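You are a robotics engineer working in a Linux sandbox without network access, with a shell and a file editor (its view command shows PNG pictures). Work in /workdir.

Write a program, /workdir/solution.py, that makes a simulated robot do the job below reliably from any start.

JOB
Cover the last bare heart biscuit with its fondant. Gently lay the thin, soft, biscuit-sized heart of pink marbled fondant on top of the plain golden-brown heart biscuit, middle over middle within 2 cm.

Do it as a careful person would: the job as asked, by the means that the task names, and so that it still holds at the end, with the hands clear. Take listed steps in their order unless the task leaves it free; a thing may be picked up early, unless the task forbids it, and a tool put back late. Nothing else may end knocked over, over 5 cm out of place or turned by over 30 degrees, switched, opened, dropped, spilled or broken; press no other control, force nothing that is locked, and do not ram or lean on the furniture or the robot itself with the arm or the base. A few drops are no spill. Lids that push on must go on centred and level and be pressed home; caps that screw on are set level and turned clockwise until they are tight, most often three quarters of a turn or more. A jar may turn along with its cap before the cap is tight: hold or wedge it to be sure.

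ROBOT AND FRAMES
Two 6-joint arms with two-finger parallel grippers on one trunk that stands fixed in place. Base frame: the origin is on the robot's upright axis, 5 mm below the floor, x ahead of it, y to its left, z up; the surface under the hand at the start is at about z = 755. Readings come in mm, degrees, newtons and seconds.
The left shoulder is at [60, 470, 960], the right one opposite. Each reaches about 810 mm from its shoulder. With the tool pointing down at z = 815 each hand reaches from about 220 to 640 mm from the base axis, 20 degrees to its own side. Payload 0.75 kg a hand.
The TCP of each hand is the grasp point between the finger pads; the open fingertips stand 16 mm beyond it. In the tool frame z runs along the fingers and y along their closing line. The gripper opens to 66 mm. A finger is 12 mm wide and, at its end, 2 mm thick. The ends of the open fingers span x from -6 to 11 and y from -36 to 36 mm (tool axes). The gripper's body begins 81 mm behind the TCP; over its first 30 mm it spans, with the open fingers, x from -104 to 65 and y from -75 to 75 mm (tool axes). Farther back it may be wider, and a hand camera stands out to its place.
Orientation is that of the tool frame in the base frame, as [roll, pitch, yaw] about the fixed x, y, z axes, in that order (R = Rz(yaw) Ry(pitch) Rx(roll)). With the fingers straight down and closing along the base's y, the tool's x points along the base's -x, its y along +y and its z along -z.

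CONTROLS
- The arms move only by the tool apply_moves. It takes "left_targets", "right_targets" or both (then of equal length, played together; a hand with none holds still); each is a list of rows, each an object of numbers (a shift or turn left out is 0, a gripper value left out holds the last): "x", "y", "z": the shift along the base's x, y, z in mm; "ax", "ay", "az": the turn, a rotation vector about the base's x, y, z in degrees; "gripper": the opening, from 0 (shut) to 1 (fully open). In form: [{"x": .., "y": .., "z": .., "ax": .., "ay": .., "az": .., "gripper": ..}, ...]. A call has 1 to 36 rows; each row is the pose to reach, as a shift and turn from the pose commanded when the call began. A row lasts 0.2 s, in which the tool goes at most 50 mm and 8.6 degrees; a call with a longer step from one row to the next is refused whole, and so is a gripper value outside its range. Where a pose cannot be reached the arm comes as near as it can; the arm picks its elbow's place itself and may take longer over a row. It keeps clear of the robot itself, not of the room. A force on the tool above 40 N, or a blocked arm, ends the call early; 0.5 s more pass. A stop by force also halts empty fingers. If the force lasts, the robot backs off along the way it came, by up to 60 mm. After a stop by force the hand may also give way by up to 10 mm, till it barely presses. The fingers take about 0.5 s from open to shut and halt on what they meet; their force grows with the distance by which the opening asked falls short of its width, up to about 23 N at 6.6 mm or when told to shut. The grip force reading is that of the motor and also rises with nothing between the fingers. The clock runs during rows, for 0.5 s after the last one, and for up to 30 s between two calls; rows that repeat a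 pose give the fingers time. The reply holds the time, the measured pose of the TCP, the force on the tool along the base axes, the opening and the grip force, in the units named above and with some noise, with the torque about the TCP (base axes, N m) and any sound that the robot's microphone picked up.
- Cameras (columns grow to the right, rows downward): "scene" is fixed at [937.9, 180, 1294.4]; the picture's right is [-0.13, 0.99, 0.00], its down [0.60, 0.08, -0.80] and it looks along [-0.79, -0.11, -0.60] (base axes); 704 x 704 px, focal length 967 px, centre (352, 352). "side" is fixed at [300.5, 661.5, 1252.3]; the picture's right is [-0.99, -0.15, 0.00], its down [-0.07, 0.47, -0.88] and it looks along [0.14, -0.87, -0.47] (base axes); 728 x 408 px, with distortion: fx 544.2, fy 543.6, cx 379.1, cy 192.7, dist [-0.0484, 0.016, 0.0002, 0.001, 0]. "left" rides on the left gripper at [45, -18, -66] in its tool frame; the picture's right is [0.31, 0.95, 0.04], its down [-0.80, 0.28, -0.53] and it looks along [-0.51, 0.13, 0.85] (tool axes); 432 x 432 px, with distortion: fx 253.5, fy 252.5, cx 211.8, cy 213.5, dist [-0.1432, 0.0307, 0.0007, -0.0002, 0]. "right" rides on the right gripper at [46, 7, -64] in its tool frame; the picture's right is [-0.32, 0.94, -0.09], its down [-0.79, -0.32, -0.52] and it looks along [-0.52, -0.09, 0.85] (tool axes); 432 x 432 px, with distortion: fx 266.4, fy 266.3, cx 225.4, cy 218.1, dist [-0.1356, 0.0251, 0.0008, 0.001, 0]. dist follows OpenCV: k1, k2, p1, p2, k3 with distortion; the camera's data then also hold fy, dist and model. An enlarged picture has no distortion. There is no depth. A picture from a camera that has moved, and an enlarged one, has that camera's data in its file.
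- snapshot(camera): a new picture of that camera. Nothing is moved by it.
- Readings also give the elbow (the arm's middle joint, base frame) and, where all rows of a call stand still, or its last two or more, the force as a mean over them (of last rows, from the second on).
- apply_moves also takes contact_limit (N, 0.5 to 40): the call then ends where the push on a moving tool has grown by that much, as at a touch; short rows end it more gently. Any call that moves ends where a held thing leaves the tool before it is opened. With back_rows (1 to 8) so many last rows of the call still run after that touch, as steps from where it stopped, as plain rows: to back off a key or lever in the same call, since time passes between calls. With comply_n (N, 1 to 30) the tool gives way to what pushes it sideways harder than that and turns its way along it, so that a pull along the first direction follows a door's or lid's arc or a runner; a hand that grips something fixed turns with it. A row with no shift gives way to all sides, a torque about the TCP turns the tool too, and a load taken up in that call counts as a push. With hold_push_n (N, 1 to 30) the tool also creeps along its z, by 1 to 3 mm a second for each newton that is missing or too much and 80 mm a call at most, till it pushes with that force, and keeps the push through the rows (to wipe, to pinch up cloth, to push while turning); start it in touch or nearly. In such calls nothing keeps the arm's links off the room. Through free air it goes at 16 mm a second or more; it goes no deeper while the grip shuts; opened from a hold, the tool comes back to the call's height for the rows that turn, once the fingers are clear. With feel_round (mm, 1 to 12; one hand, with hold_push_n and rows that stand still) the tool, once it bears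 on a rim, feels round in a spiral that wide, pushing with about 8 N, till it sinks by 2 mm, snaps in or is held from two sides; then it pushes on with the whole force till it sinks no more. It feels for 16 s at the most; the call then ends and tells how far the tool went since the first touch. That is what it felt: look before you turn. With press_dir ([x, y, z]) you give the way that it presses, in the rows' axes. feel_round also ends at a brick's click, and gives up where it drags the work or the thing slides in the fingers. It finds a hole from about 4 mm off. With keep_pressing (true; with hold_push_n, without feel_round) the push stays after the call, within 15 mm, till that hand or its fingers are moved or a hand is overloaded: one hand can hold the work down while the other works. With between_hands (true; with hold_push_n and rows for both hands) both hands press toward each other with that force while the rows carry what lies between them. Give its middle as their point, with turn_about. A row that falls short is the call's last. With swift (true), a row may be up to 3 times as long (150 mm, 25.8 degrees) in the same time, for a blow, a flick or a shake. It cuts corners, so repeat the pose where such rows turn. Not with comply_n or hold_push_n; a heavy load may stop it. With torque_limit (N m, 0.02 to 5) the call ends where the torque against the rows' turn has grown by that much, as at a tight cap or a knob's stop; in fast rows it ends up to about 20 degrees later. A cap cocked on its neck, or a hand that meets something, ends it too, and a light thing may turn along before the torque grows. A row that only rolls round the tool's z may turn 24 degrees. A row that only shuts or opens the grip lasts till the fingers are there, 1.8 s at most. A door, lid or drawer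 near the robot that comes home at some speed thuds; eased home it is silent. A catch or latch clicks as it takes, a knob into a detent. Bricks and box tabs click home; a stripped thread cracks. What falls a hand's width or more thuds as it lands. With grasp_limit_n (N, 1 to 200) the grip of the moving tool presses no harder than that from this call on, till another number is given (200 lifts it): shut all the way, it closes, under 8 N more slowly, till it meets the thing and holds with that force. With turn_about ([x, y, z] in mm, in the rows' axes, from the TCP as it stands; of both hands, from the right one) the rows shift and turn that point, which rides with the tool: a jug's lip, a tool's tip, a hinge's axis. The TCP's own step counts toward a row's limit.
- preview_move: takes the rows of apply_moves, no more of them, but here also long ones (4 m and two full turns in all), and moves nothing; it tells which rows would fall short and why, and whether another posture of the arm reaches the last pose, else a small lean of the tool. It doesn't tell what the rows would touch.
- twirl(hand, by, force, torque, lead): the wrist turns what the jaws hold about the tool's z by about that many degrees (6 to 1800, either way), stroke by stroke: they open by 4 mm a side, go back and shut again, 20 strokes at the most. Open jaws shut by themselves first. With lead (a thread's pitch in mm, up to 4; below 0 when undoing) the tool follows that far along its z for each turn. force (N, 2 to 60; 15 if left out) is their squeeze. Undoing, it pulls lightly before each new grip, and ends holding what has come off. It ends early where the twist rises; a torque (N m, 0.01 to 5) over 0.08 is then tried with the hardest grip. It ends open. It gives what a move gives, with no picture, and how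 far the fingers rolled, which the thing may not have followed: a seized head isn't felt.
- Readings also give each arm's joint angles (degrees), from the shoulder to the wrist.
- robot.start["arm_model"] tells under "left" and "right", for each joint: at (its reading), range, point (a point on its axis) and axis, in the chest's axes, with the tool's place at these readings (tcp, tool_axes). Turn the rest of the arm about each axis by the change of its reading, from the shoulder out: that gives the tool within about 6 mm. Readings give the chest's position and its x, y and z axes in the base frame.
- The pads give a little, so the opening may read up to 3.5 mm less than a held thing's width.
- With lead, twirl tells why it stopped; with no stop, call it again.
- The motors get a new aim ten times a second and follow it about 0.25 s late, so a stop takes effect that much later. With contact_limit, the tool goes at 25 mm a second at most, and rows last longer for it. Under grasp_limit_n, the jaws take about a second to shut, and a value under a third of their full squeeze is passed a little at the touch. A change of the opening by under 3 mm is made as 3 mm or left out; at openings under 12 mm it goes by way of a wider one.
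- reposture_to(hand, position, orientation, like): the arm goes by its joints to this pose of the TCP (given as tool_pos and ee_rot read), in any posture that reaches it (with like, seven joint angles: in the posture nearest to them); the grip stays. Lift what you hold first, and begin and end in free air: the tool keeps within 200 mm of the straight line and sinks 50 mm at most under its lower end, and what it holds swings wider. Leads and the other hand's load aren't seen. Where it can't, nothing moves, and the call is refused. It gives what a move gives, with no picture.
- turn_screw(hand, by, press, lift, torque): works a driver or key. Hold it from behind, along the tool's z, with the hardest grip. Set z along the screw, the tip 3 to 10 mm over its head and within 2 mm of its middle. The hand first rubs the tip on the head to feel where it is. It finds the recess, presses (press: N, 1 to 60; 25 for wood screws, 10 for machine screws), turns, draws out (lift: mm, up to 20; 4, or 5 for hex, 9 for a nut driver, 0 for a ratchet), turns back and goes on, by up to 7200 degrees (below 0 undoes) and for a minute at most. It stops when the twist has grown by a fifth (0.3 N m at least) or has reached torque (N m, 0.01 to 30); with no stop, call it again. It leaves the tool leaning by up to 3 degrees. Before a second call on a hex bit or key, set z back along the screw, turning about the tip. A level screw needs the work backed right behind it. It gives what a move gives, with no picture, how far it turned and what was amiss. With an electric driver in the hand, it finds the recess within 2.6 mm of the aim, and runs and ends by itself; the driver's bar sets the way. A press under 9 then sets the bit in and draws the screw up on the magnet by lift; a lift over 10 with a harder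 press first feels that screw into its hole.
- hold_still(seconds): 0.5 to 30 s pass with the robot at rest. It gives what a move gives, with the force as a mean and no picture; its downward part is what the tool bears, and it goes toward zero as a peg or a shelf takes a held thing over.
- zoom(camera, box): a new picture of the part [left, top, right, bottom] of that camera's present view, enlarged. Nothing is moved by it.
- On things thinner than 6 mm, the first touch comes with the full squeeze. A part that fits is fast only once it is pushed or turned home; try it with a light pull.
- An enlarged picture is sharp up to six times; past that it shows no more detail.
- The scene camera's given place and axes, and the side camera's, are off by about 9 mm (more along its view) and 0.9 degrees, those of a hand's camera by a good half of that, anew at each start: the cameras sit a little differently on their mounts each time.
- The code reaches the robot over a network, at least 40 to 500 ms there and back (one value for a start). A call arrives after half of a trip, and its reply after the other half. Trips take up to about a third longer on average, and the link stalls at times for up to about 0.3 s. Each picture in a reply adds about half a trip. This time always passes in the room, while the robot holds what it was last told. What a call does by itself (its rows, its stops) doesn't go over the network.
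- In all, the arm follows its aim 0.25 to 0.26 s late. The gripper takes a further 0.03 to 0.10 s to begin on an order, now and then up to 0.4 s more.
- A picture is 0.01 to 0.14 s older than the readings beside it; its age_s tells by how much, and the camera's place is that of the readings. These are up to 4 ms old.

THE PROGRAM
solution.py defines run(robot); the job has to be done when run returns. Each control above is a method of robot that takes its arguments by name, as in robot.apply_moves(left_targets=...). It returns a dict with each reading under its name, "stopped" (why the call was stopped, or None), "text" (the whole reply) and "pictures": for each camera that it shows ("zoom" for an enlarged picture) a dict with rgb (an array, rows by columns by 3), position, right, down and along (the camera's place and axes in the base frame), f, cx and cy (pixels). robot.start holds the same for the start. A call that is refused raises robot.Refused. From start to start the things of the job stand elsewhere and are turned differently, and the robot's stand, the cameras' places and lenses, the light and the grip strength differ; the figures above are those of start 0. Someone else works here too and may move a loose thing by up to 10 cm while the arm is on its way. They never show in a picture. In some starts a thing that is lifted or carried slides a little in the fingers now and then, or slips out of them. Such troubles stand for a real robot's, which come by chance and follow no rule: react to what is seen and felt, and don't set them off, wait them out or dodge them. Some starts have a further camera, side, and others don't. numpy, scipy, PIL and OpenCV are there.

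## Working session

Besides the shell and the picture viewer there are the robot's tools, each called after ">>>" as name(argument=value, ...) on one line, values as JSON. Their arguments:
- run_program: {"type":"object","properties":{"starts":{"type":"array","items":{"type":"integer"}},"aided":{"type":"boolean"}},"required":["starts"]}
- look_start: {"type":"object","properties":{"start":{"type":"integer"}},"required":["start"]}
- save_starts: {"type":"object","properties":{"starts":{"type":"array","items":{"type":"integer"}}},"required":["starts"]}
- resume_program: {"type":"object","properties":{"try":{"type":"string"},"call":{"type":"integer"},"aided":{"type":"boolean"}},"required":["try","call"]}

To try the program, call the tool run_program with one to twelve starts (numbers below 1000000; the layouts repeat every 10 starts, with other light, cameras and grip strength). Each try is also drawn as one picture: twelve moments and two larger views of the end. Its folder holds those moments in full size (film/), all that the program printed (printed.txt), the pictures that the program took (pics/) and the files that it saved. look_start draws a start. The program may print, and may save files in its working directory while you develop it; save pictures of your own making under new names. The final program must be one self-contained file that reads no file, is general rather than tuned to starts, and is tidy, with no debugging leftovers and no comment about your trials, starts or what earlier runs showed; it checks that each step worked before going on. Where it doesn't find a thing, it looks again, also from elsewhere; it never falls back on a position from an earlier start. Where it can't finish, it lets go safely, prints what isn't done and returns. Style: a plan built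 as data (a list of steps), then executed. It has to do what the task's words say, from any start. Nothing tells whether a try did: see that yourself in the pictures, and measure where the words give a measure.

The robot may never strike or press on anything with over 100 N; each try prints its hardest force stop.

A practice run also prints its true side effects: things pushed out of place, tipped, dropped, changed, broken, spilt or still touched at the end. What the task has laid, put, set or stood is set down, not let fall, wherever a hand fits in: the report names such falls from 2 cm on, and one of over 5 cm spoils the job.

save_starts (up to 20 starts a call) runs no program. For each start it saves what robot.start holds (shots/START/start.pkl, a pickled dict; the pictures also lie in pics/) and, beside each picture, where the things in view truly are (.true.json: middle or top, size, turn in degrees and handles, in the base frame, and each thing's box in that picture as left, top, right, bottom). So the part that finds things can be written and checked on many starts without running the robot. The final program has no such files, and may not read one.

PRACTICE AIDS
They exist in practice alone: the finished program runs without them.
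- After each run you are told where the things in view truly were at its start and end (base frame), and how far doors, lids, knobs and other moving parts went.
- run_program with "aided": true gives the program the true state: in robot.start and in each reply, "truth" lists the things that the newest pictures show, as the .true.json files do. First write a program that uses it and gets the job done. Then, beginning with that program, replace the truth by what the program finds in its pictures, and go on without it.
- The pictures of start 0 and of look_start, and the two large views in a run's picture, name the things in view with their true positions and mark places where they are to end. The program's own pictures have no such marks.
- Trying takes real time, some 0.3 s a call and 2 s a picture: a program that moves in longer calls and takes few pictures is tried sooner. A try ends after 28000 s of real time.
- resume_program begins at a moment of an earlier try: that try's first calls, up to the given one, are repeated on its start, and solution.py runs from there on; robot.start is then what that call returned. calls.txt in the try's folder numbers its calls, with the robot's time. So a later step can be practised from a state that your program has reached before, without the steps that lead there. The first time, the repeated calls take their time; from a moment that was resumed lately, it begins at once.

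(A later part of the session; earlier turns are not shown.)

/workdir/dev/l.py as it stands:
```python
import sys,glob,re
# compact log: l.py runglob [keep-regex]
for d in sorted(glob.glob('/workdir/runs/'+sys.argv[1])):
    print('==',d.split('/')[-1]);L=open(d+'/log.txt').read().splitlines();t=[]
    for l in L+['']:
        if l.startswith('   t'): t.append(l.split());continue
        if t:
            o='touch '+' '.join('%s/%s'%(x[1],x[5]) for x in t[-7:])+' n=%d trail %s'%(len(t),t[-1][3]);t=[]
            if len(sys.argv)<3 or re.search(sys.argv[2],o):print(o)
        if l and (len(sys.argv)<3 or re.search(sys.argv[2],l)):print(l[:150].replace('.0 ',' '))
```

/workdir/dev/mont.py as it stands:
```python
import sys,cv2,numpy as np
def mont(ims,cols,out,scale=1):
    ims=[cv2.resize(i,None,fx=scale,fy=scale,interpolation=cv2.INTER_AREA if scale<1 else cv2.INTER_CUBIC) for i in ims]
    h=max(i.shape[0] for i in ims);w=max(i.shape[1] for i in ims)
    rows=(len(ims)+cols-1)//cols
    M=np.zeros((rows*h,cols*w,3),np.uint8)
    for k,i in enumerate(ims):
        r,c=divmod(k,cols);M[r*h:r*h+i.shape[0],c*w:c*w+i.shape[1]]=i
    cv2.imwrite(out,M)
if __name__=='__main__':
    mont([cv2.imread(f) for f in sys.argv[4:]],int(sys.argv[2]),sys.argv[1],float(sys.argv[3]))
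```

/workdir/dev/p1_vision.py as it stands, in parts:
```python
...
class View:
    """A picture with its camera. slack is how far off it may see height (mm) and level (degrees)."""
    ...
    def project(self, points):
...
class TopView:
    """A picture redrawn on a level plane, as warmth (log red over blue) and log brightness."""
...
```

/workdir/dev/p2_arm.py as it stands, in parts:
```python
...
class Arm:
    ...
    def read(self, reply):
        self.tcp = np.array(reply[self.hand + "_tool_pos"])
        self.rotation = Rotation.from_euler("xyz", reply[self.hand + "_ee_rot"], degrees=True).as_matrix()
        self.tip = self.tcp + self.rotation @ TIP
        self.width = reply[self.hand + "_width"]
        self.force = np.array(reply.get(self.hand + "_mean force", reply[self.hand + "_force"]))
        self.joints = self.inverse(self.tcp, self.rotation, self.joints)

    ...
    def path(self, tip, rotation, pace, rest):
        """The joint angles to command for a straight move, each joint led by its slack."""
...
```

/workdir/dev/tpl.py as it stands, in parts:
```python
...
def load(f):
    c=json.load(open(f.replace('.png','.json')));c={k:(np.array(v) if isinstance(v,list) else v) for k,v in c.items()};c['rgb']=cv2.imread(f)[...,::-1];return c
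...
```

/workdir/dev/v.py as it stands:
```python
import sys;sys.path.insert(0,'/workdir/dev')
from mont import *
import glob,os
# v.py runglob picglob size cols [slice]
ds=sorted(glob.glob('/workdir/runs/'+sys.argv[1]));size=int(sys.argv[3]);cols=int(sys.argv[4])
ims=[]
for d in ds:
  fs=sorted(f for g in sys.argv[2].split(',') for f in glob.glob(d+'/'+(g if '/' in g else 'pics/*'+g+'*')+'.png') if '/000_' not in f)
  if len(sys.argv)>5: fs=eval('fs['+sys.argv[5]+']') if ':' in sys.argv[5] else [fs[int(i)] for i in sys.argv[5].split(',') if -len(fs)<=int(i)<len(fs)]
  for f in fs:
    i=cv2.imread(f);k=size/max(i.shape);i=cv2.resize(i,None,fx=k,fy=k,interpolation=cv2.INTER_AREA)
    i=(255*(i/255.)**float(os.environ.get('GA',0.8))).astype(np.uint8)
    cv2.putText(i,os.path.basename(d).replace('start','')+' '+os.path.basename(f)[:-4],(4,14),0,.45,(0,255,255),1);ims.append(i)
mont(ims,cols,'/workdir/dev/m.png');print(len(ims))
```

>>> run_program(starts=[11,16,17,19,7], aided=true)

```text
start 11: the program ran to its end; ended at 126 s after 110 calls; force stops 0; side effects: none; picture: runs/020_start11/film.png
truly, at the start (base frame, mm): fondant heart middle [574.0, 1.0, 749.0]; plain heart biscuit middle [503.0, 31.0, 761.0], turned -91.0 degrees; phone stand middle [452.0, -207.0, 971.0], turned 45.0 degrees; phone stand arm middle [479.0, -294.0, 1215.0], turned to 0.0 degrees (shut 0.0, open 170.0); water pot middle [314.0, 172.0, 756.0], turned 141.0 degrees; stitching wheel middle [301.0, -122.0, 745.0], turned -98.0 degrees; teddy bear biscuit middle [435.0, 165.0, 761.0], turned 96.0 degrees; toothed wheel middle [310.0, -51.0, 744.0], turned to -0.0 degrees (shut 0.0, open 360.0); cooling rack middle [459.0, 106.0, 749.0], turned 50.0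 degrees; teddy bear biscuit middle [481.0, 124.0, 761.0], turned 96.0 degrees; teddy bear biscuit middle [473.0, 215.0, 761.0], turned 96.0 degrees; teddy bear biscuit middle [523.0, 172.0, 761.0], turned 96.0 degrees; water brush middle [390.0, 309.0, 745.0], turned 74.0 degrees; phone clamp middle [508.0, -400.0, 1207.0], slid to -0.0 (shut 0.0, open 27.0); teddy bear biscuit middle [604.0, 177.0, 761.0], turned 96.0 degrees; fondant smoother middle [541.0, -378.0, 764.0], turned 74.0 degrees
truly, at the end (base frame, mm): fondant heart middle [505.0, 33.0, 767.0]; plain heart biscuit middle [503.0, 31.0, 761.0], turned -91.0 degrees; teddy bear biscuit middle [481.0, 124.0, 761.0], turned 96.0 degrees; cooling rack middle [459.0, 106.0, 749.0], turned 50.0 degrees; teddy bear biscuit middle [523.0, 172.0, 761.0], turned 96.0 degrees; teddy bear biscuit middle [435.0, 165.0, 761.0], turned 96.0 degrees; teddy bear biscuit middle [473.0, 215.0, 761.0], turned 96.0 degrees; teddy bear biscuit middle [604.0, 177.0, 761.0], turned 96.0 degrees; fondant board middle [648.0, -33.0, 743.0], turned 34.0 degrees; water pot middle [314.0, 172.0, 756.0], turned 141.0 degrees; toothed wheel middle [310.0, -51.0, 744.0], turned to -0.0 degrees (shut 0.0, open 360.0); phone stand middle [452.0, -207.0, 971.0], turned 45.0 degrees; stitching wheel middle [301.0, -122.0, 745.0], turned -98.0 degrees; phone stand arm middle [479.0, -294.0, 1215.0], turned to 0.0 degrees (shut 0.0, open 170.0); water brush middle [390.0, 309.0, 745.0], turned 74.0 degrees; lustre dust pot middle [582.0, 346.0, 745.0], turned 117.0 degrees
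truly, parts that move: phone stand arm turns from 0 (shut) to 170 (open) degrees: 0 at the start, 0 to 0 on the way, 0 at the end; toothed wheel turns from 0 (shut) to 360 (open) degrees: -0 at the start, -0 to -0 on the way, -0 at the end; phone clamp slides from 0 (shut) to 27 (open) mm: -0 at the start, -0 to -0 on the way, -0 at the end
Done: the fondant lies on the biscuit.

start 16: the program ran to its end; ended at 117 s after 96 calls; force stops 0; side effects: none; picture: runs/020_start16/film.png
truly, at the start (base frame, mm): fondant heart middle [588.0, -14.0, 765.0]; plain heart biscuit middle [448.0, -19.0, 777.0], turned -146.0 degrees; phone stand middle [436.0, -210.0, 973.0], turned -9.0 degrees; teddy bear biscuit middle [469.0, 165.0, 777.0], turned 89.0 degrees; water pot middle [399.0, 228.0, 773.0], turned 110.0 degrees; cooling rack middle [486.0, 103.0, 765.0], turned 43.0 degrees; teddy bear biscuit middle [510.0, 119.0, 777.0], turned 89.0 degrees; teddy bear biscuit middle [513.0, 210.0, 777.0], turned 89.0 degrees; stitching wheel middle [319.0, -82.0, 761.0], turned -79.0 degrees; teddy bear biscuit middle [557.0, 162.0, 777.0], turned 89.0 degrees; toothed wheel middle [305.0, -12.0, 760.0], turned to -0.0 degrees (shut 0.0, open 360.0); phone stand arm middle [387.0, -279.0, 1203.0], turned to 0.0 degrees (shut 0.0, open 170.0); water brush middle [469.0, 317.0, 761.0], turned 11.0 degrees; teddy bear biscuit middle [638.0, 157.0, 777.0], turned 89.0 degrees; fondant smoother middle [525.0, -372.0, 780.0], turned 85.0 degrees; fondant board middle [657.0, -56.0, 760.0], turned 27.0 degrees
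truly, at the end (base frame, mm): fondant heart middle [451.0, -20.0, 783.0]; plain heart biscuit middle [447.0, -20.0, 777.0], turned -146.0 degrees; cooling rack middle [486.0, 103.0, 765.0], turned 43.0 degrees; toothed wheel middle [305.0, -12.0, 760.0], turned to -0.0 degrees (shut 0.0, open 360.0); stitching wheel middle [319.0, -82.0, 761.0], turned -79.0 degrees; teddy bear biscuit middle [510.0, 119.0, 777.0], turned 89.0 degrees; phone stand middle [436.0, -210.0, 973.0], turned -9.0 degrees; teddy bear biscuit middle [469.0, 165.0, 777.0], turned 89.0 degrees; teddy bear biscuit middle [557.0, 162.0, 777.0], turned 89.0 degrees; teddy bear biscuit middle [513.0, 210.0, 777.0], turned 89.0 degrees; water pot middle [399.0, 228.0, 773.0], turned 110.0 degrees; fondant board middle [657.0, -56.0, 760.0], turned 27.0 degrees; teddy bear biscuit middle [638.0, 157.0, 777.0], turned 89.0 degrees; water brush middle [469.0, 317.0, 761.0], turned 11.0 degrees; phone stand arm middle [387.0, -279.0, 1203.0], turned to 0.0 degrees (shut 0.0, open 170.0); fondant smoother middle [525.0, -372.0, 780.0], turned 85.0 degrees
truly, parts that move: toothed wheel turns from 0 (shut) to 360 (open) degrees: -0 at the start, -0 to -0 on the way, -0 at the end; phone stand arm turns from 0 (shut) to 170 (open) degrees: 0 at the start, 0 to 0 on the way, 0 at the end
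Done: the fondant lies on the biscuit.

start 17: the program ran to its end; ended at 130 s after 121 calls; force stops 0; side effects: none; picture: runs/020_start17/film.png
truly, at the start (base frame, mm): fondant heart middle [585.0, -33.0, 753.0]; plain heart biscuit middle [491.0, -16.0, 766.0], turned 53.0 degrees; water pot middle [378.0, 176.0, 761.0], turned 88.0 degrees; phone stand arm middle [388.0, -320.0, 1188.0], turned to 0.0 degrees (shut 0.0, open 170.0); teddy bear biscuit middle [472.0, 150.0, 766.0], turned 88.0 degrees; teddy bear biscuit middle [517.0, 193.0, 766.0], turned 88.0 degrees; cooling rack middle [487.0, 87.0, 754.0], turned 41.0 degrees; teddy bear biscuit middle [512.0, 103.0, 766.0], turned 88.0 degrees; phone stand middle [427.0, -245.0, 960.0], turned -1.0 degrees; phone clamp middle [336.0, -408.0, 1181.0], slid to -0.0 (shut 0.0, open 25.0); teddy bear biscuit middle [560.0, 143.0, 766.0], turned 88.0 degrees; water brush middle [519.0, 339.0, 749.0], turned 33.0 degrees; toothed wheel middle [288.0, -6.0, 748.0], turned to -0.0 degrees (shut 0.0, open 360.0); stitching wheel middle [299.0, -76.0, 749.0], turned -81.0 degrees; teddy bear biscuit middle [641.0, 136.0, 766.0], turned 88.0 degrees; lustre dust pot middle [640.0, 346.0, 750.0], turned 90.0 degrees
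truly, at the end (base frame, mm): fondant heart middle [494.0, -14.0, 772.0]; plain heart biscuit middle [492.0, -15.0, 766.0], turned 53.0 degrees; cooling rack middle [487.0, 88.0, 754.0], turned 41.0 degrees; teddy bear biscuit middle [512.0, 103.0, 766.0], turned 88.0 degrees; teddy bear biscuit middle [472.0, 150.0, 766.0], turned 88.0 degrees; teddy bear biscuit middle [560.0, 143.0, 766.0], turned 88.0 degrees; stitching wheel middle [299.0, -76.0, 749.0], turned -81.0 degrees; toothed wheel middle [288.0, -6.0, 748.0], turned to -0.0 degrees (shut 0.0, open 360.0); phone stand middle [427.0, -245.0, 960.0], turned -1.0 degrees; fondant board middle [655.0, -76.0, 748.0], turned 25.0 degrees; water pot middle [378.0, 176.0, 761.0], turned 88.0 degrees; teddy bear biscuit middle [517.0, 193.0, 766.0], turned 88.0 degrees; teddy bear biscuit middle [641.0, 136.0, 766.0], turned 88.0 degrees; teddy bear cutter middle [675.0, -268.0, 753.0], turned 58.0 degrees; heart cutter middle [765.0, -214.0, 755.0], turned 93.0 degrees; water brush middle [519.0, 339.0, 749.0], turned 33.0 degrees
truly, parts that move: phone stand arm turns from 0 (shut) to 170 (open) degrees: 0 at the start, 0 to 0 on the way, 0 at the end; phone clamp slides from 0 (shut) to 25 (open) mm: -0 at the start, -0 to -0 on the way, -0 at the end; toothed wheel turns from 0 (shut) to 360 (open) degrees: -0 at the start, -0 to -0 on the way, -0 at the end
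Couldn't check that it lies middle over middle: the fondant isn't middle over middle on the biscuit
Not done: choose a hand; sight the fondant; pinch the fondant; lift the fondant; sight the biscuit; line the fondant up with the biscuit; lay the fondant on the biscuit; check that it lies middle over middle; take the hand away

start 19: the program ran to its end; ended at 116 s after 86 calls; force stops 0; side effects: none; picture: runs/020_start19/film.png
truly, at the start (base frame, mm): fondant heart middle [560.0, -25.0, 757.0]; plain heart biscuit middle [441.0, 10.0, 769.0], turned -179.0 degrees; phone stand middle [390.0, -259.0, 955.0], turned 28.0 degrees; stitching wheel middle [292.0, -116.0, 753.0], turned -62.0 degrees; phone stand arm middle [391.0, -340.0, 1175.0], turned to 0.0 degrees (shut 0.0, open 170.0); water pot middle [349.0, 179.0, 764.0], turned 128.0 degrees; toothed wheel middle [259.0, -52.0, 752.0], turned to -0.0 degrees (shut 0.0, open 360.0); teddy bear biscuit middle [430.0, 145.0, 769.0], turned 93.0 degrees; cooling rack middle [450.0, 85.0, 757.0], turned 47.0 degrees; teddy bear biscuit middle [474.0, 102.0, 769.0], turned 93.0 degrees; teddy bear biscuit middle [470.0, 193.0, 769.0], turned 93.0 degrees; teddy bear biscuit middle [518.0, 148.0, 769.0], turned 93.0 degrees; phone clamp middle [388.0, -439.0, 1168.0], slid to -0.0 (shut 0.0, open 24.0); water brush middle [430.0, 317.0, 753.0], turned 16.0 degrees; teddy bear biscuit middle [599.0, 149.0, 769.0], turned 93.0 degrees; fondant smoother middle [496.0, -391.0, 772.0], turned 88.0 degrees
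truly, at the end (base frame, mm): fondant heart middle [439.0, 10.0, 774.0]; plain heart biscuit middle [441.0, 10.0, 769.0], turned -179.0 degrees; cooling rack middle [450.0, 85.0, 757.0], turned 47.0 degrees; teddy bear biscuit middle [474.0, 102.0, 769.0], turned 93.0 degrees; teddy bear biscuit middle [430.0, 145.0, 769.0], turned 93.0 degrees; teddy bear biscuit middle [518.0, 148.0, 769.0], turned 93.0 degrees; teddy bear biscuit middle [470.0, 193.0, 769.0], turned 93.0 degrees; water pot middle [349.0, 179.0, 764.0], turned 128.0 degrees; toothed wheel middle [259.0, -52.0, 752.0], turned to -0.0 degrees (shut 0.0, open 360.0); stitching wheel middle [292.0, -116.0, 753.0], turned -62.0 degrees; teddy bear biscuit middle [599.0, 149.0, 769.0], turned 93.0 degrees; fondant board middle [634.0, -62.0, 751.0], turned 31.0 degrees; phone stand middle [390.0, -259.0, 955.0], turned 28.0 degrees; water brush middle [430.0, 317.0, 753.0], turned 16.0 degrees; teddy bear cutter middle [684.0, -229.0, 756.0], turned 84.0 degrees; heart cutter middle [756.0, -209.0, 758.0], turned 67.0 degrees
truly, parts that move: phone stand arm turns from 0 (shut) to 170 (open) degrees: 0 at the start, 0 to 0 on the way, 0 at the end; toothed wheel turns from 0 (shut) to 360 (open) degrees: -0 at the start, -0 to -0 on the way, -0 at the end; phone clamp slides from 0 (shut) to 24 (open) mm: -0 at the start, -0 to -0 on the way, -0 at the end
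Done: the fondant lies on the biscuit.

start 7: the program ran to its end; ended at 111 s after 93 calls; force stops 0; side effects: none; picture: runs/020_start7/film.png
truly, at the start (base frame, mm): fondant heart middle [585.0, -33.0, 753.0]; plain heart biscuit middle [491.0, -16.0, 766.0], turned 53.0 degrees; phone stand middle [427.0, -245.0, 960.0], turned -1.0 degrees; phone stand arm middle [388.0, -320.0, 1188.0], turned to 0.0 degrees (shut 0.0, open 170.0); stitching wheel middle [299.0, -76.0, 749.0], turned -81.0 degrees; water pot middle [378.0, 176.0, 761.0], turned 88.0 degrees; teddy bear biscuit middle [472.0, 150.0, 766.0], turned 88.0 degrees; toothed wheel middle [288.0, -6.0, 748.0], turned to -0.0 degrees (shut 0.0, open 360.0); phone clamp middle [336.0, -408.0, 1181.0], slid to -0.0 (shut 0.0, open 25.0); cooling rack middle [487.0, 87.0, 754.0], turned 41.0 degrees; teddy bear biscuit middle [512.0, 103.0, 766.0], turned 88.0 degrees; teddy bear biscuit middle [517.0, 193.0, 766.0], turned 88.0 degrees; teddy bear biscuit middle [560.0, 143.0, 766.0], turned 88.0 degrees; water brush middle [519.0, 339.0, 749.0], turned 33.0 degrees; fondant smoother middle [494.0, -402.0, 769.0], turned 64.0 degrees; teddy bear biscuit middle [641.0, 136.0, 766.0], turned 88.0 degrees
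truly, at the end (base frame, mm): fondant heart middle [491.0, -10.0, 771.0]; plain heart biscuit middle [491.0, -15.0, 766.0], turned 53.0 degrees; cooling rack middle [487.0, 87.0, 754.0], turned 41.0 degrees; teddy bear biscuit middle [512.0, 103.0, 766.0], turned 88.0 degrees; teddy bear biscuit middle [472.0, 150.0, 766.0], turned 88.0 degrees; teddy bear biscuit middle [560.0, 143.0, 766.0], turned 88.0 degrees; stitching wheel middle [299.0, -76.0, 749.0], turned -81.0 degrees; toothed wheel middle [288.0, -6.0, 748.0], turned to -0.0 degrees (shut 0.0, open 360.0); phone stand middle [427.0, -245.0, 960.0], turned -1.0 degrees; fondant board middle [654.0, -77.0, 748.0], turned 25.0 degrees; teddy bear biscuit middle [517.0, 193.0, 766.0], turned 88.0 degrees; water pot middle [378.0, 176.0, 761.0], turned 88.0 degrees; teddy bear biscuit middle [641.0, 136.0, 766.0], turned 88.0 degrees; teddy bear cutter middle [675.0, -268.0, 753.0], turned 58.0 degrees; heart cutter middle [765.0, -214.0, 755.0], turned 93.0 degrees; water brush middle [519.0, 339.0, 749.0], turned 33.0 degrees
truly, parts that move: phone stand arm turns from 0 (shut) to 170 (open) degrees: 0 at the start, 0 to 0 on the way, 0 at the end; toothed wheel turns from 0 (shut) to 360 (open) degrees: -0 at the start, -0 to -0 on the way, -0 at the end; phone clamp slides from 0 (shut) to 25 (open) mm: -0 at the start, -0 to -0 on the way, -0 at the end
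Done: the fondant lies on the biscuit.
```

```bash
cd /workdir && python3 dev/l.py '020_*' 'pinched|cling|RESULT|>>|track|^B|touch |STOP|viewp' | grep -v 'SPY touch' | cut -c1-110; python3 dev/v.py '020_*' zoom 220 6 0,1,2,3,4,-1
```

```text
== 020_start11
touch 3.5/7.7 2.6/8.4 2.4/8.5 2.3/7.4 2.5/8.3 2.6/6.6 2.1/8.7 n=12 trail 7.2
attouch ([-8.1 3.4 2.3] 0.44 0.75 -1.37)
pinched [-3.1 3.7 -0.0] 1.30 lean 39.2 twist 136.7
viewpoint (0 0.83) [18.1 68.1 -15.0]
B ([514.3 41.4 751.9] -167.4 0.97 0.88 [4.4 15.8 -6.8]) [3.9 -4.5 9.6]
track [1.5 3 0.0] 0.66 0.01
touch 9.0/5.8 7.6/6.2 5.8/7.7 5.9/7.0 5.5/6.3 5.1/7.7 4.9/8.7 n=12 trail 6.6
SPY cling 274.2 [1.1 0.1 12.3] TRUE ((505 33 767.0) 774 766.0)(503 31 761.0) tip [522.4 39.3 775.1]
SPY cling 272 [1.6 0.5 12.4] TRUE ((505 33 767.0) 774 766.0)(503 31 761.0) tip [523 39.8 775.2]
SPY cling 274.8 [-0.1 -0.2 11.8] TRUE ((505 33 767.0) 774 766.0)(503 31 761.0) tip [521.2 39 774.6]
SPY cling 358.5 [1.3 0.5 12.6] TRUE ((505 33 767.0) 774 766.0)(503 31 761.0) tip [522.7 39.7 775.4]
SPY cling 178.2 [-1.3 -2.3 17.0] TRUE ((505 33 767.0) 774 766.0)(503 31 761.0) tip [520 36.9 779.7]
SPY cling 223.8 [-0.8 -2.8 17.5] TRUE ((505 33 767.0) 774 766.0)(503 31 761.0) tip [520.5 36.4 780.2]
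SPY cling 270.5 [-0.5 -2.5 17.5] TRUE ((505 33 767.0) 774 766.0)(503 31 761.0) tip [520.8 36.7 780.2]
SPY cling 262 [-0.6 -2.9 17.6] TRUE ((505 33 767.0) 774 766.0)(503 31 761.0) tip [520.7 36.4 780.3]
SPY cling 8.5 [-1.1 0.3 25.3] TRUE ((505 33 767.0) 774 766.0)(503 31 761.0) tip [520.2 39.6 788.0]
RESULT miss 5.6 [5.4 -1.2 2.5] shift [-1.5 1.5 0.0] 0.27 0.01 yaw 145.5 agree 0.35 area 2164.5
>> Done: the fondant lies on the biscuit.
== 020_start16
touch 2.8/7.7 1.9/9.3 1.4/10.0 1.4/10.2 1.3/9.6 1.2/10.3 0.5/10.9 n=12 trail 6.3
attouch ([-4.2 -0.6 0.7] 0.78 0.91 2.00)
pinched [-4 -3.4 -0.0] 0.00 lean 50.7 twist 77.0
viewpoint (0 0.71) [25.4 -75.1 -33.3]
B ([466.7 -56.8 775.1] 133.8 0.69 0.85 [8.2 -25.7 -4.2]) [0.4 5 8.9]
track [-10.5 8.2 0.0] 0.69 0.00
touch 8.0/4.8 7.3/5.1 6.5/5.8 6.3/6.0 5.8/7.0 5.5/8.5 5.2/9.4 n=11 trail 4.6
SPY cling 251 [-0.2 -1.1 9.6] TRUE ((451 -20 783.0) 786 781.0)(447 -20 777.0) tip [465.1 -46.8 794.4]
SPY cling 340 [-0.2 -1.1 9.6] TRUE ((451 -20 783.0) 786 781.0)(447 -20 777.0) tip [465.1 -46.8 794.4]
SPY cling 349.2 [-0.2 -1.1 9.6] TRUE ((451 -20 783.0) 786 781.0)(447 -20 777.0) tip [465.1 -46.8 794.4]
SPY cling 285.8 [-0.2 -1.1 9.7] TRUE ((451 -20 783.0) 786 781.0)(447 -20 777.0) tip [465.1 -46.8 794.5]
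SPY cling 45.2 [1.6 0.9 18.5] TRUE ((451 -20 783.0) 786 781.0)(447 -20 777.0) tip [466.9 -44.9 803.3]
SPY cling 0.00 [-0.9 -3.1 27.7] TRUE ((451 -20 783.0) 786 781.0)(447 -20 777.0) tip [464.4 -48.8 812.6]
RESULT miss 13.1 [12.1 -4.9 2.5] shift [-4.5 -2.2 0.0] 0.25 0.01 yaw 2.3 agree 0.70 area 2845.5
>> Done: the fondant lies on the biscuit.
== 020_start17
touch -7.7/5.3 -9.1/5.9 -9.1/6.4 -9.0/7.4 -8.7/6.7 -8.4/5.8 -8.5/8.0 n=17 trail 8.4
attouch ([-1.3 2.9 9.3] 0.53 0.92 2.3)
pinched [-2.6 0.2 0.0] 0.00 lean 30.9 twist 80.7
viewpoint (0 0.75) [23.2 -67.5 -9.1]
B ([480 -21.9 770.3] -20.1 0.78 0.94 [-17.2 -15.6 3.4]) [4.5 5.2 6.2]
track [3 -1.5 0.0] 0.50 0.02
touch 1.5/5.5 0.6/6.1 0.3/6.8 -0.1/7.0 -0.5/7.5 -0.7/8.2 -0.8/8.9 n=16 trail 4.9
SPY cling 473.5 [-1.7 -0.9 9.3] TRUE ((494 -14 772.0) 778 769.0)(492 -15 766.0) tip [487.2 -24.5 779.6]
SPY cling 518.5 [-1.6 -1.3 8.9] TRUE ((494 -14 772.0) 778 769.0)(492 -15 766.0) tip [487.2 -24.9 779.2]
SPY cling 526 [-1.6 -1.3 8.9] TRUE ((494 -14 772.0) 778 769.0)(492 -15 766.0) tip [487.2 -24.9 779.2]
SPY cling 477.2 [-1.6 -1.3 8.9] TRUE ((494 -14 772.0) 778 769.0)(492 -15 766.0) tip [487.2 -24.9 779.2]
SPY cling 278.5 [0.7 1.9 16.6] TRUE ((494 -14 772.0) 778 769.0)(492 -15 766.0) tip [489.6 -21.7 786.9]
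SPY cling 278.5 [0.9 2.4 18.3] TRUE ((494 -14 772.0) 778 769.0)(492 -15 766.0) tip [489.7 -21.2 788.6]
SPY cling 240.2 [0.8 2.5 18.3] TRUE ((494 -14 772.0) 778 769.0)(492 -15 766.0) tip [489.7 -21.2 788.6]
SPY cling 235 [0.9 2.5 18.3] TRUE ((494 -14 772.0) 778 769.0)(492 -15 766.0) tip [489.8 -21.2 788.6]
SPY cling 19 [2 1.2 30.2] TRUE ((494 -14 772.0) 778 769.0)(492 -15 766.0) tip [490.8 -22.5 800.5]
RESULT miss 17.2 [17.2 -1.4 2.5] shift [0.8 0 0.0] 0.39 0.01 yaw -151.7 agree 0.42 area 2653.5
>> Couldn't check that it lies middle over middle: the fondant isn't middle over middle on the biscuit
>> Not done: choose a hand; sight the fondant; pinch the fondant; lift the fondant; sight the biscuit; line th
== 020_start19
touch 2.6/6.2 2.2/7.5 2.0/6.9 1.8/6.9 1.6/7.8 1.4/9.3 1.0/10.1 n=9 trail 5.6
attouch ([0.5 0.7 1.3] 0.72 0.96 -0.50)
pinched [-0.7 -0.5 -0.0] 0.00 lean 30.1 twist 81.0
viewpoint (0 0.83) [10.6 -82.7 -20.9]
B ([441.5 4.1 768.9] 102.8 0.86 1.00 [8.1 -7.2 -1.1]) [0.4 1.2 5.5]
track [-1.5 2.2 0.0] 0.65 0.01
touch 6.2/4.2 4.5/3.8 4.5/4.3 4.5/5.0 3.9/5.6 2.9/6.3 2.5/7.5 n=11 trail 3.5
SPY cling 154 [0.8 1.5 12.2] TRUE ((439 10 774.0) 779 774.0)(441 10 769.0) tip [441.2 10.6 786.7]
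SPY cling 353.2 [1.6 2.2 16.4] TRUE ((439 10 774.0) 779 774.0)(441 10 769.0) tip [442.1 11.3 790.9]
SPY cling 6.8 [1.6 2.2 16.4] TRUE ((439 10 774.0) 779 774.0)(441 10 769.0) tip [442.1 11.3 790.9]
SPY cling 30.5 [1.6 2.2 16.4] TRUE ((439 10 774.0) 779 774.0)(441 10 769.0) tip [442.1 11.3 790.9]
SPY cling 10.2 [-0.1 0.4 26.6] TRUE ((439 10 774.0) 779 774.0)(441 10 769.0) tip [440.4 9.6 801.1]
RESULT miss 2.6 [2.6 -0.1 2.5] shift [0 0 0.0] 0.22 0.00 yaw 42.7 agree 0.68 area 2537.0
>> Done: the fondant lies on the biscuit.
== 020_start7
touch 2.7/5.4 2.9/4.9 2.2/5.9 1.8/6.8 1.3/7.4 0.5/8.3 0.2/8.8 n=12 trail 6.0
attouch ([-4.2 0.4 1.4] 0.69 1.00 1.67)
pinched [-3.9 -2.3 -0.0] 0.00 lean 33.2 twist 70.5
viewpoint (0 0.75) [15.3 -53.5 -6.0]
B ([492.1 -16.6 760.4] -19.5 1.00 0.99 [-5.6 9 -5.6]) [3.1 1.8 4.6]
track [0.8 0 0.0] 0.52 0.01
touch 7.2/5.5 6.2/5.6 5.2/6.3 5.2/6.0 4.5/7.1 4.4/7.2 4.0/8.3 n=13 trail 4.8
SPY cling 69.8 [1.6 0.9 10.7] TRUE ((491 -10 771.0) 775 770.0)(491 -15 766.0) tip [502.6 -11.3 780.4]
SPY cling 64.2 [1.6 0.9 10.7] TRUE ((491 -10 771.0) 775 770.0)(491 -15 766.0) tip [502.6 -11.3 780.4]
SPY cling 42.2 [1.6 0.8 10.7] TRUE ((491 -10 771.0) 775 770.0)(491 -15 766.0) tip [502.6 -11.4 780.4]
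SPY cling 26.8 [-1.1 1.1 18.1] TRUE ((491 -10 771.0) 775 770.0)(491 -15 766.0) tip [499.9 -11.1 787.8]
SPY cling 42.2 [2.3 -0.3 27.7] TRUE ((491 -10 771.0) 775 770.0)(491 -15 766.0) tip [503.4 -12.5 797.4]
RESULT miss 8.4 [8.1 2.2 2.5] shift [0 0 0.0] 0.23 0.01 yaw -134.8 agree 0.69 area 2752.5
>> Done: the fondant lies on the biscuit.
30
```

View /workdir/dev/m.png

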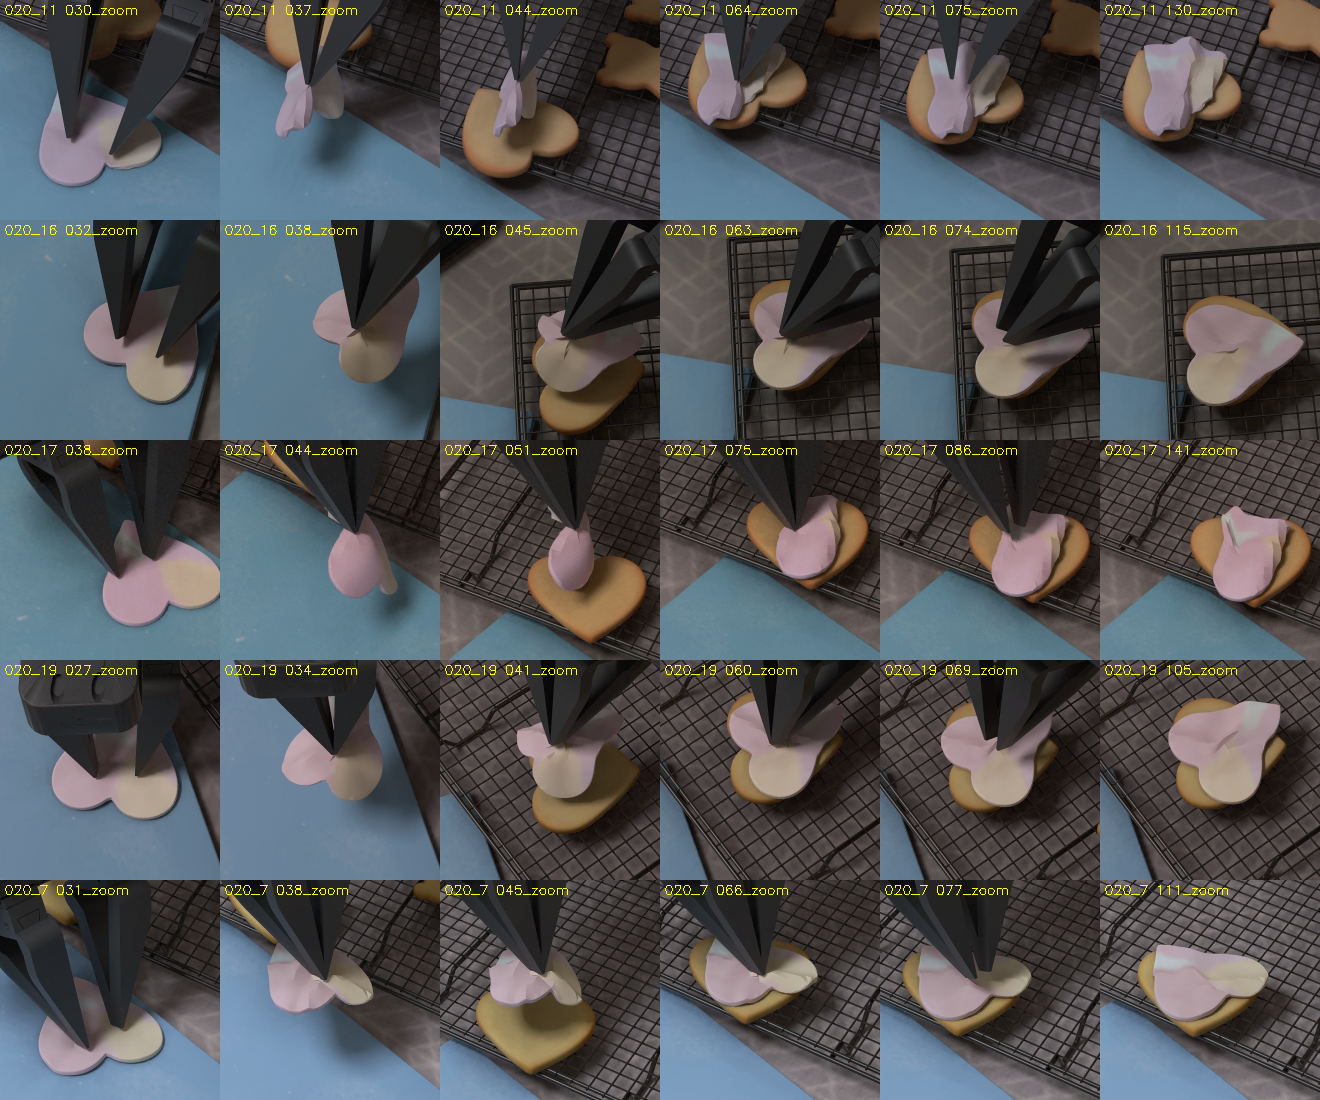

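```bash
cd /workdir && cat > dev/t_c.py <<'E'
import sys,pickle,glob;sys.path.insert(0,'dev')
from mont import *
exec(open('dev/p1_vision.py').read())
def V(d):
    v=View.__new__(View);v.__dict__=d['view'];return v
def draw(d):
    v=V(d);im=(255*(v.rgb[...,::-1]/255.)**.7).astype(np.uint8).copy()
    for c in v.screens: cv2.polylines(im,[cv2.convexHull(v.project(c).astype(np.int32))],1,(0,255,0),1)
    u,w=v.project(d['tip']).astype(int);cv2.circle(im,(u,w),2,(0,0,255),-1)
    return im[max(0,w-150):w+90,max(0,u-120):u+120]
ims=[]
for r in sorted(glob.glob('runs/'+sys.argv[1])):
    D=pickle.load(open(r+'/data.pkl','rb'));C=[d for d in D if d['tag']=='clings'];P=[d for d in D if d['tag']=='pinch']
    ims+=[draw(P[0]),draw(C[0]),draw(C[1])]
    one,other=(TopView(V(d),d['F'],60,.5) for d in C[:2])
    m=np.dstack([np.abs(one.warmth-other.warmth)>.2,one.visible&other.visible,np.abs(one.light-other.light)>.45])*[255,70,255]
    ims+=[(m*(one.visible&other.visible)[...,None]).astype(np.uint8),draw(C[-1]),draw([d for d in D if d['tag']=='inspect'][0])]
mont(ims,6,'dev/m.png')
E
python3 dev/t_c.py '020_*'
```

```text
(no output)
```

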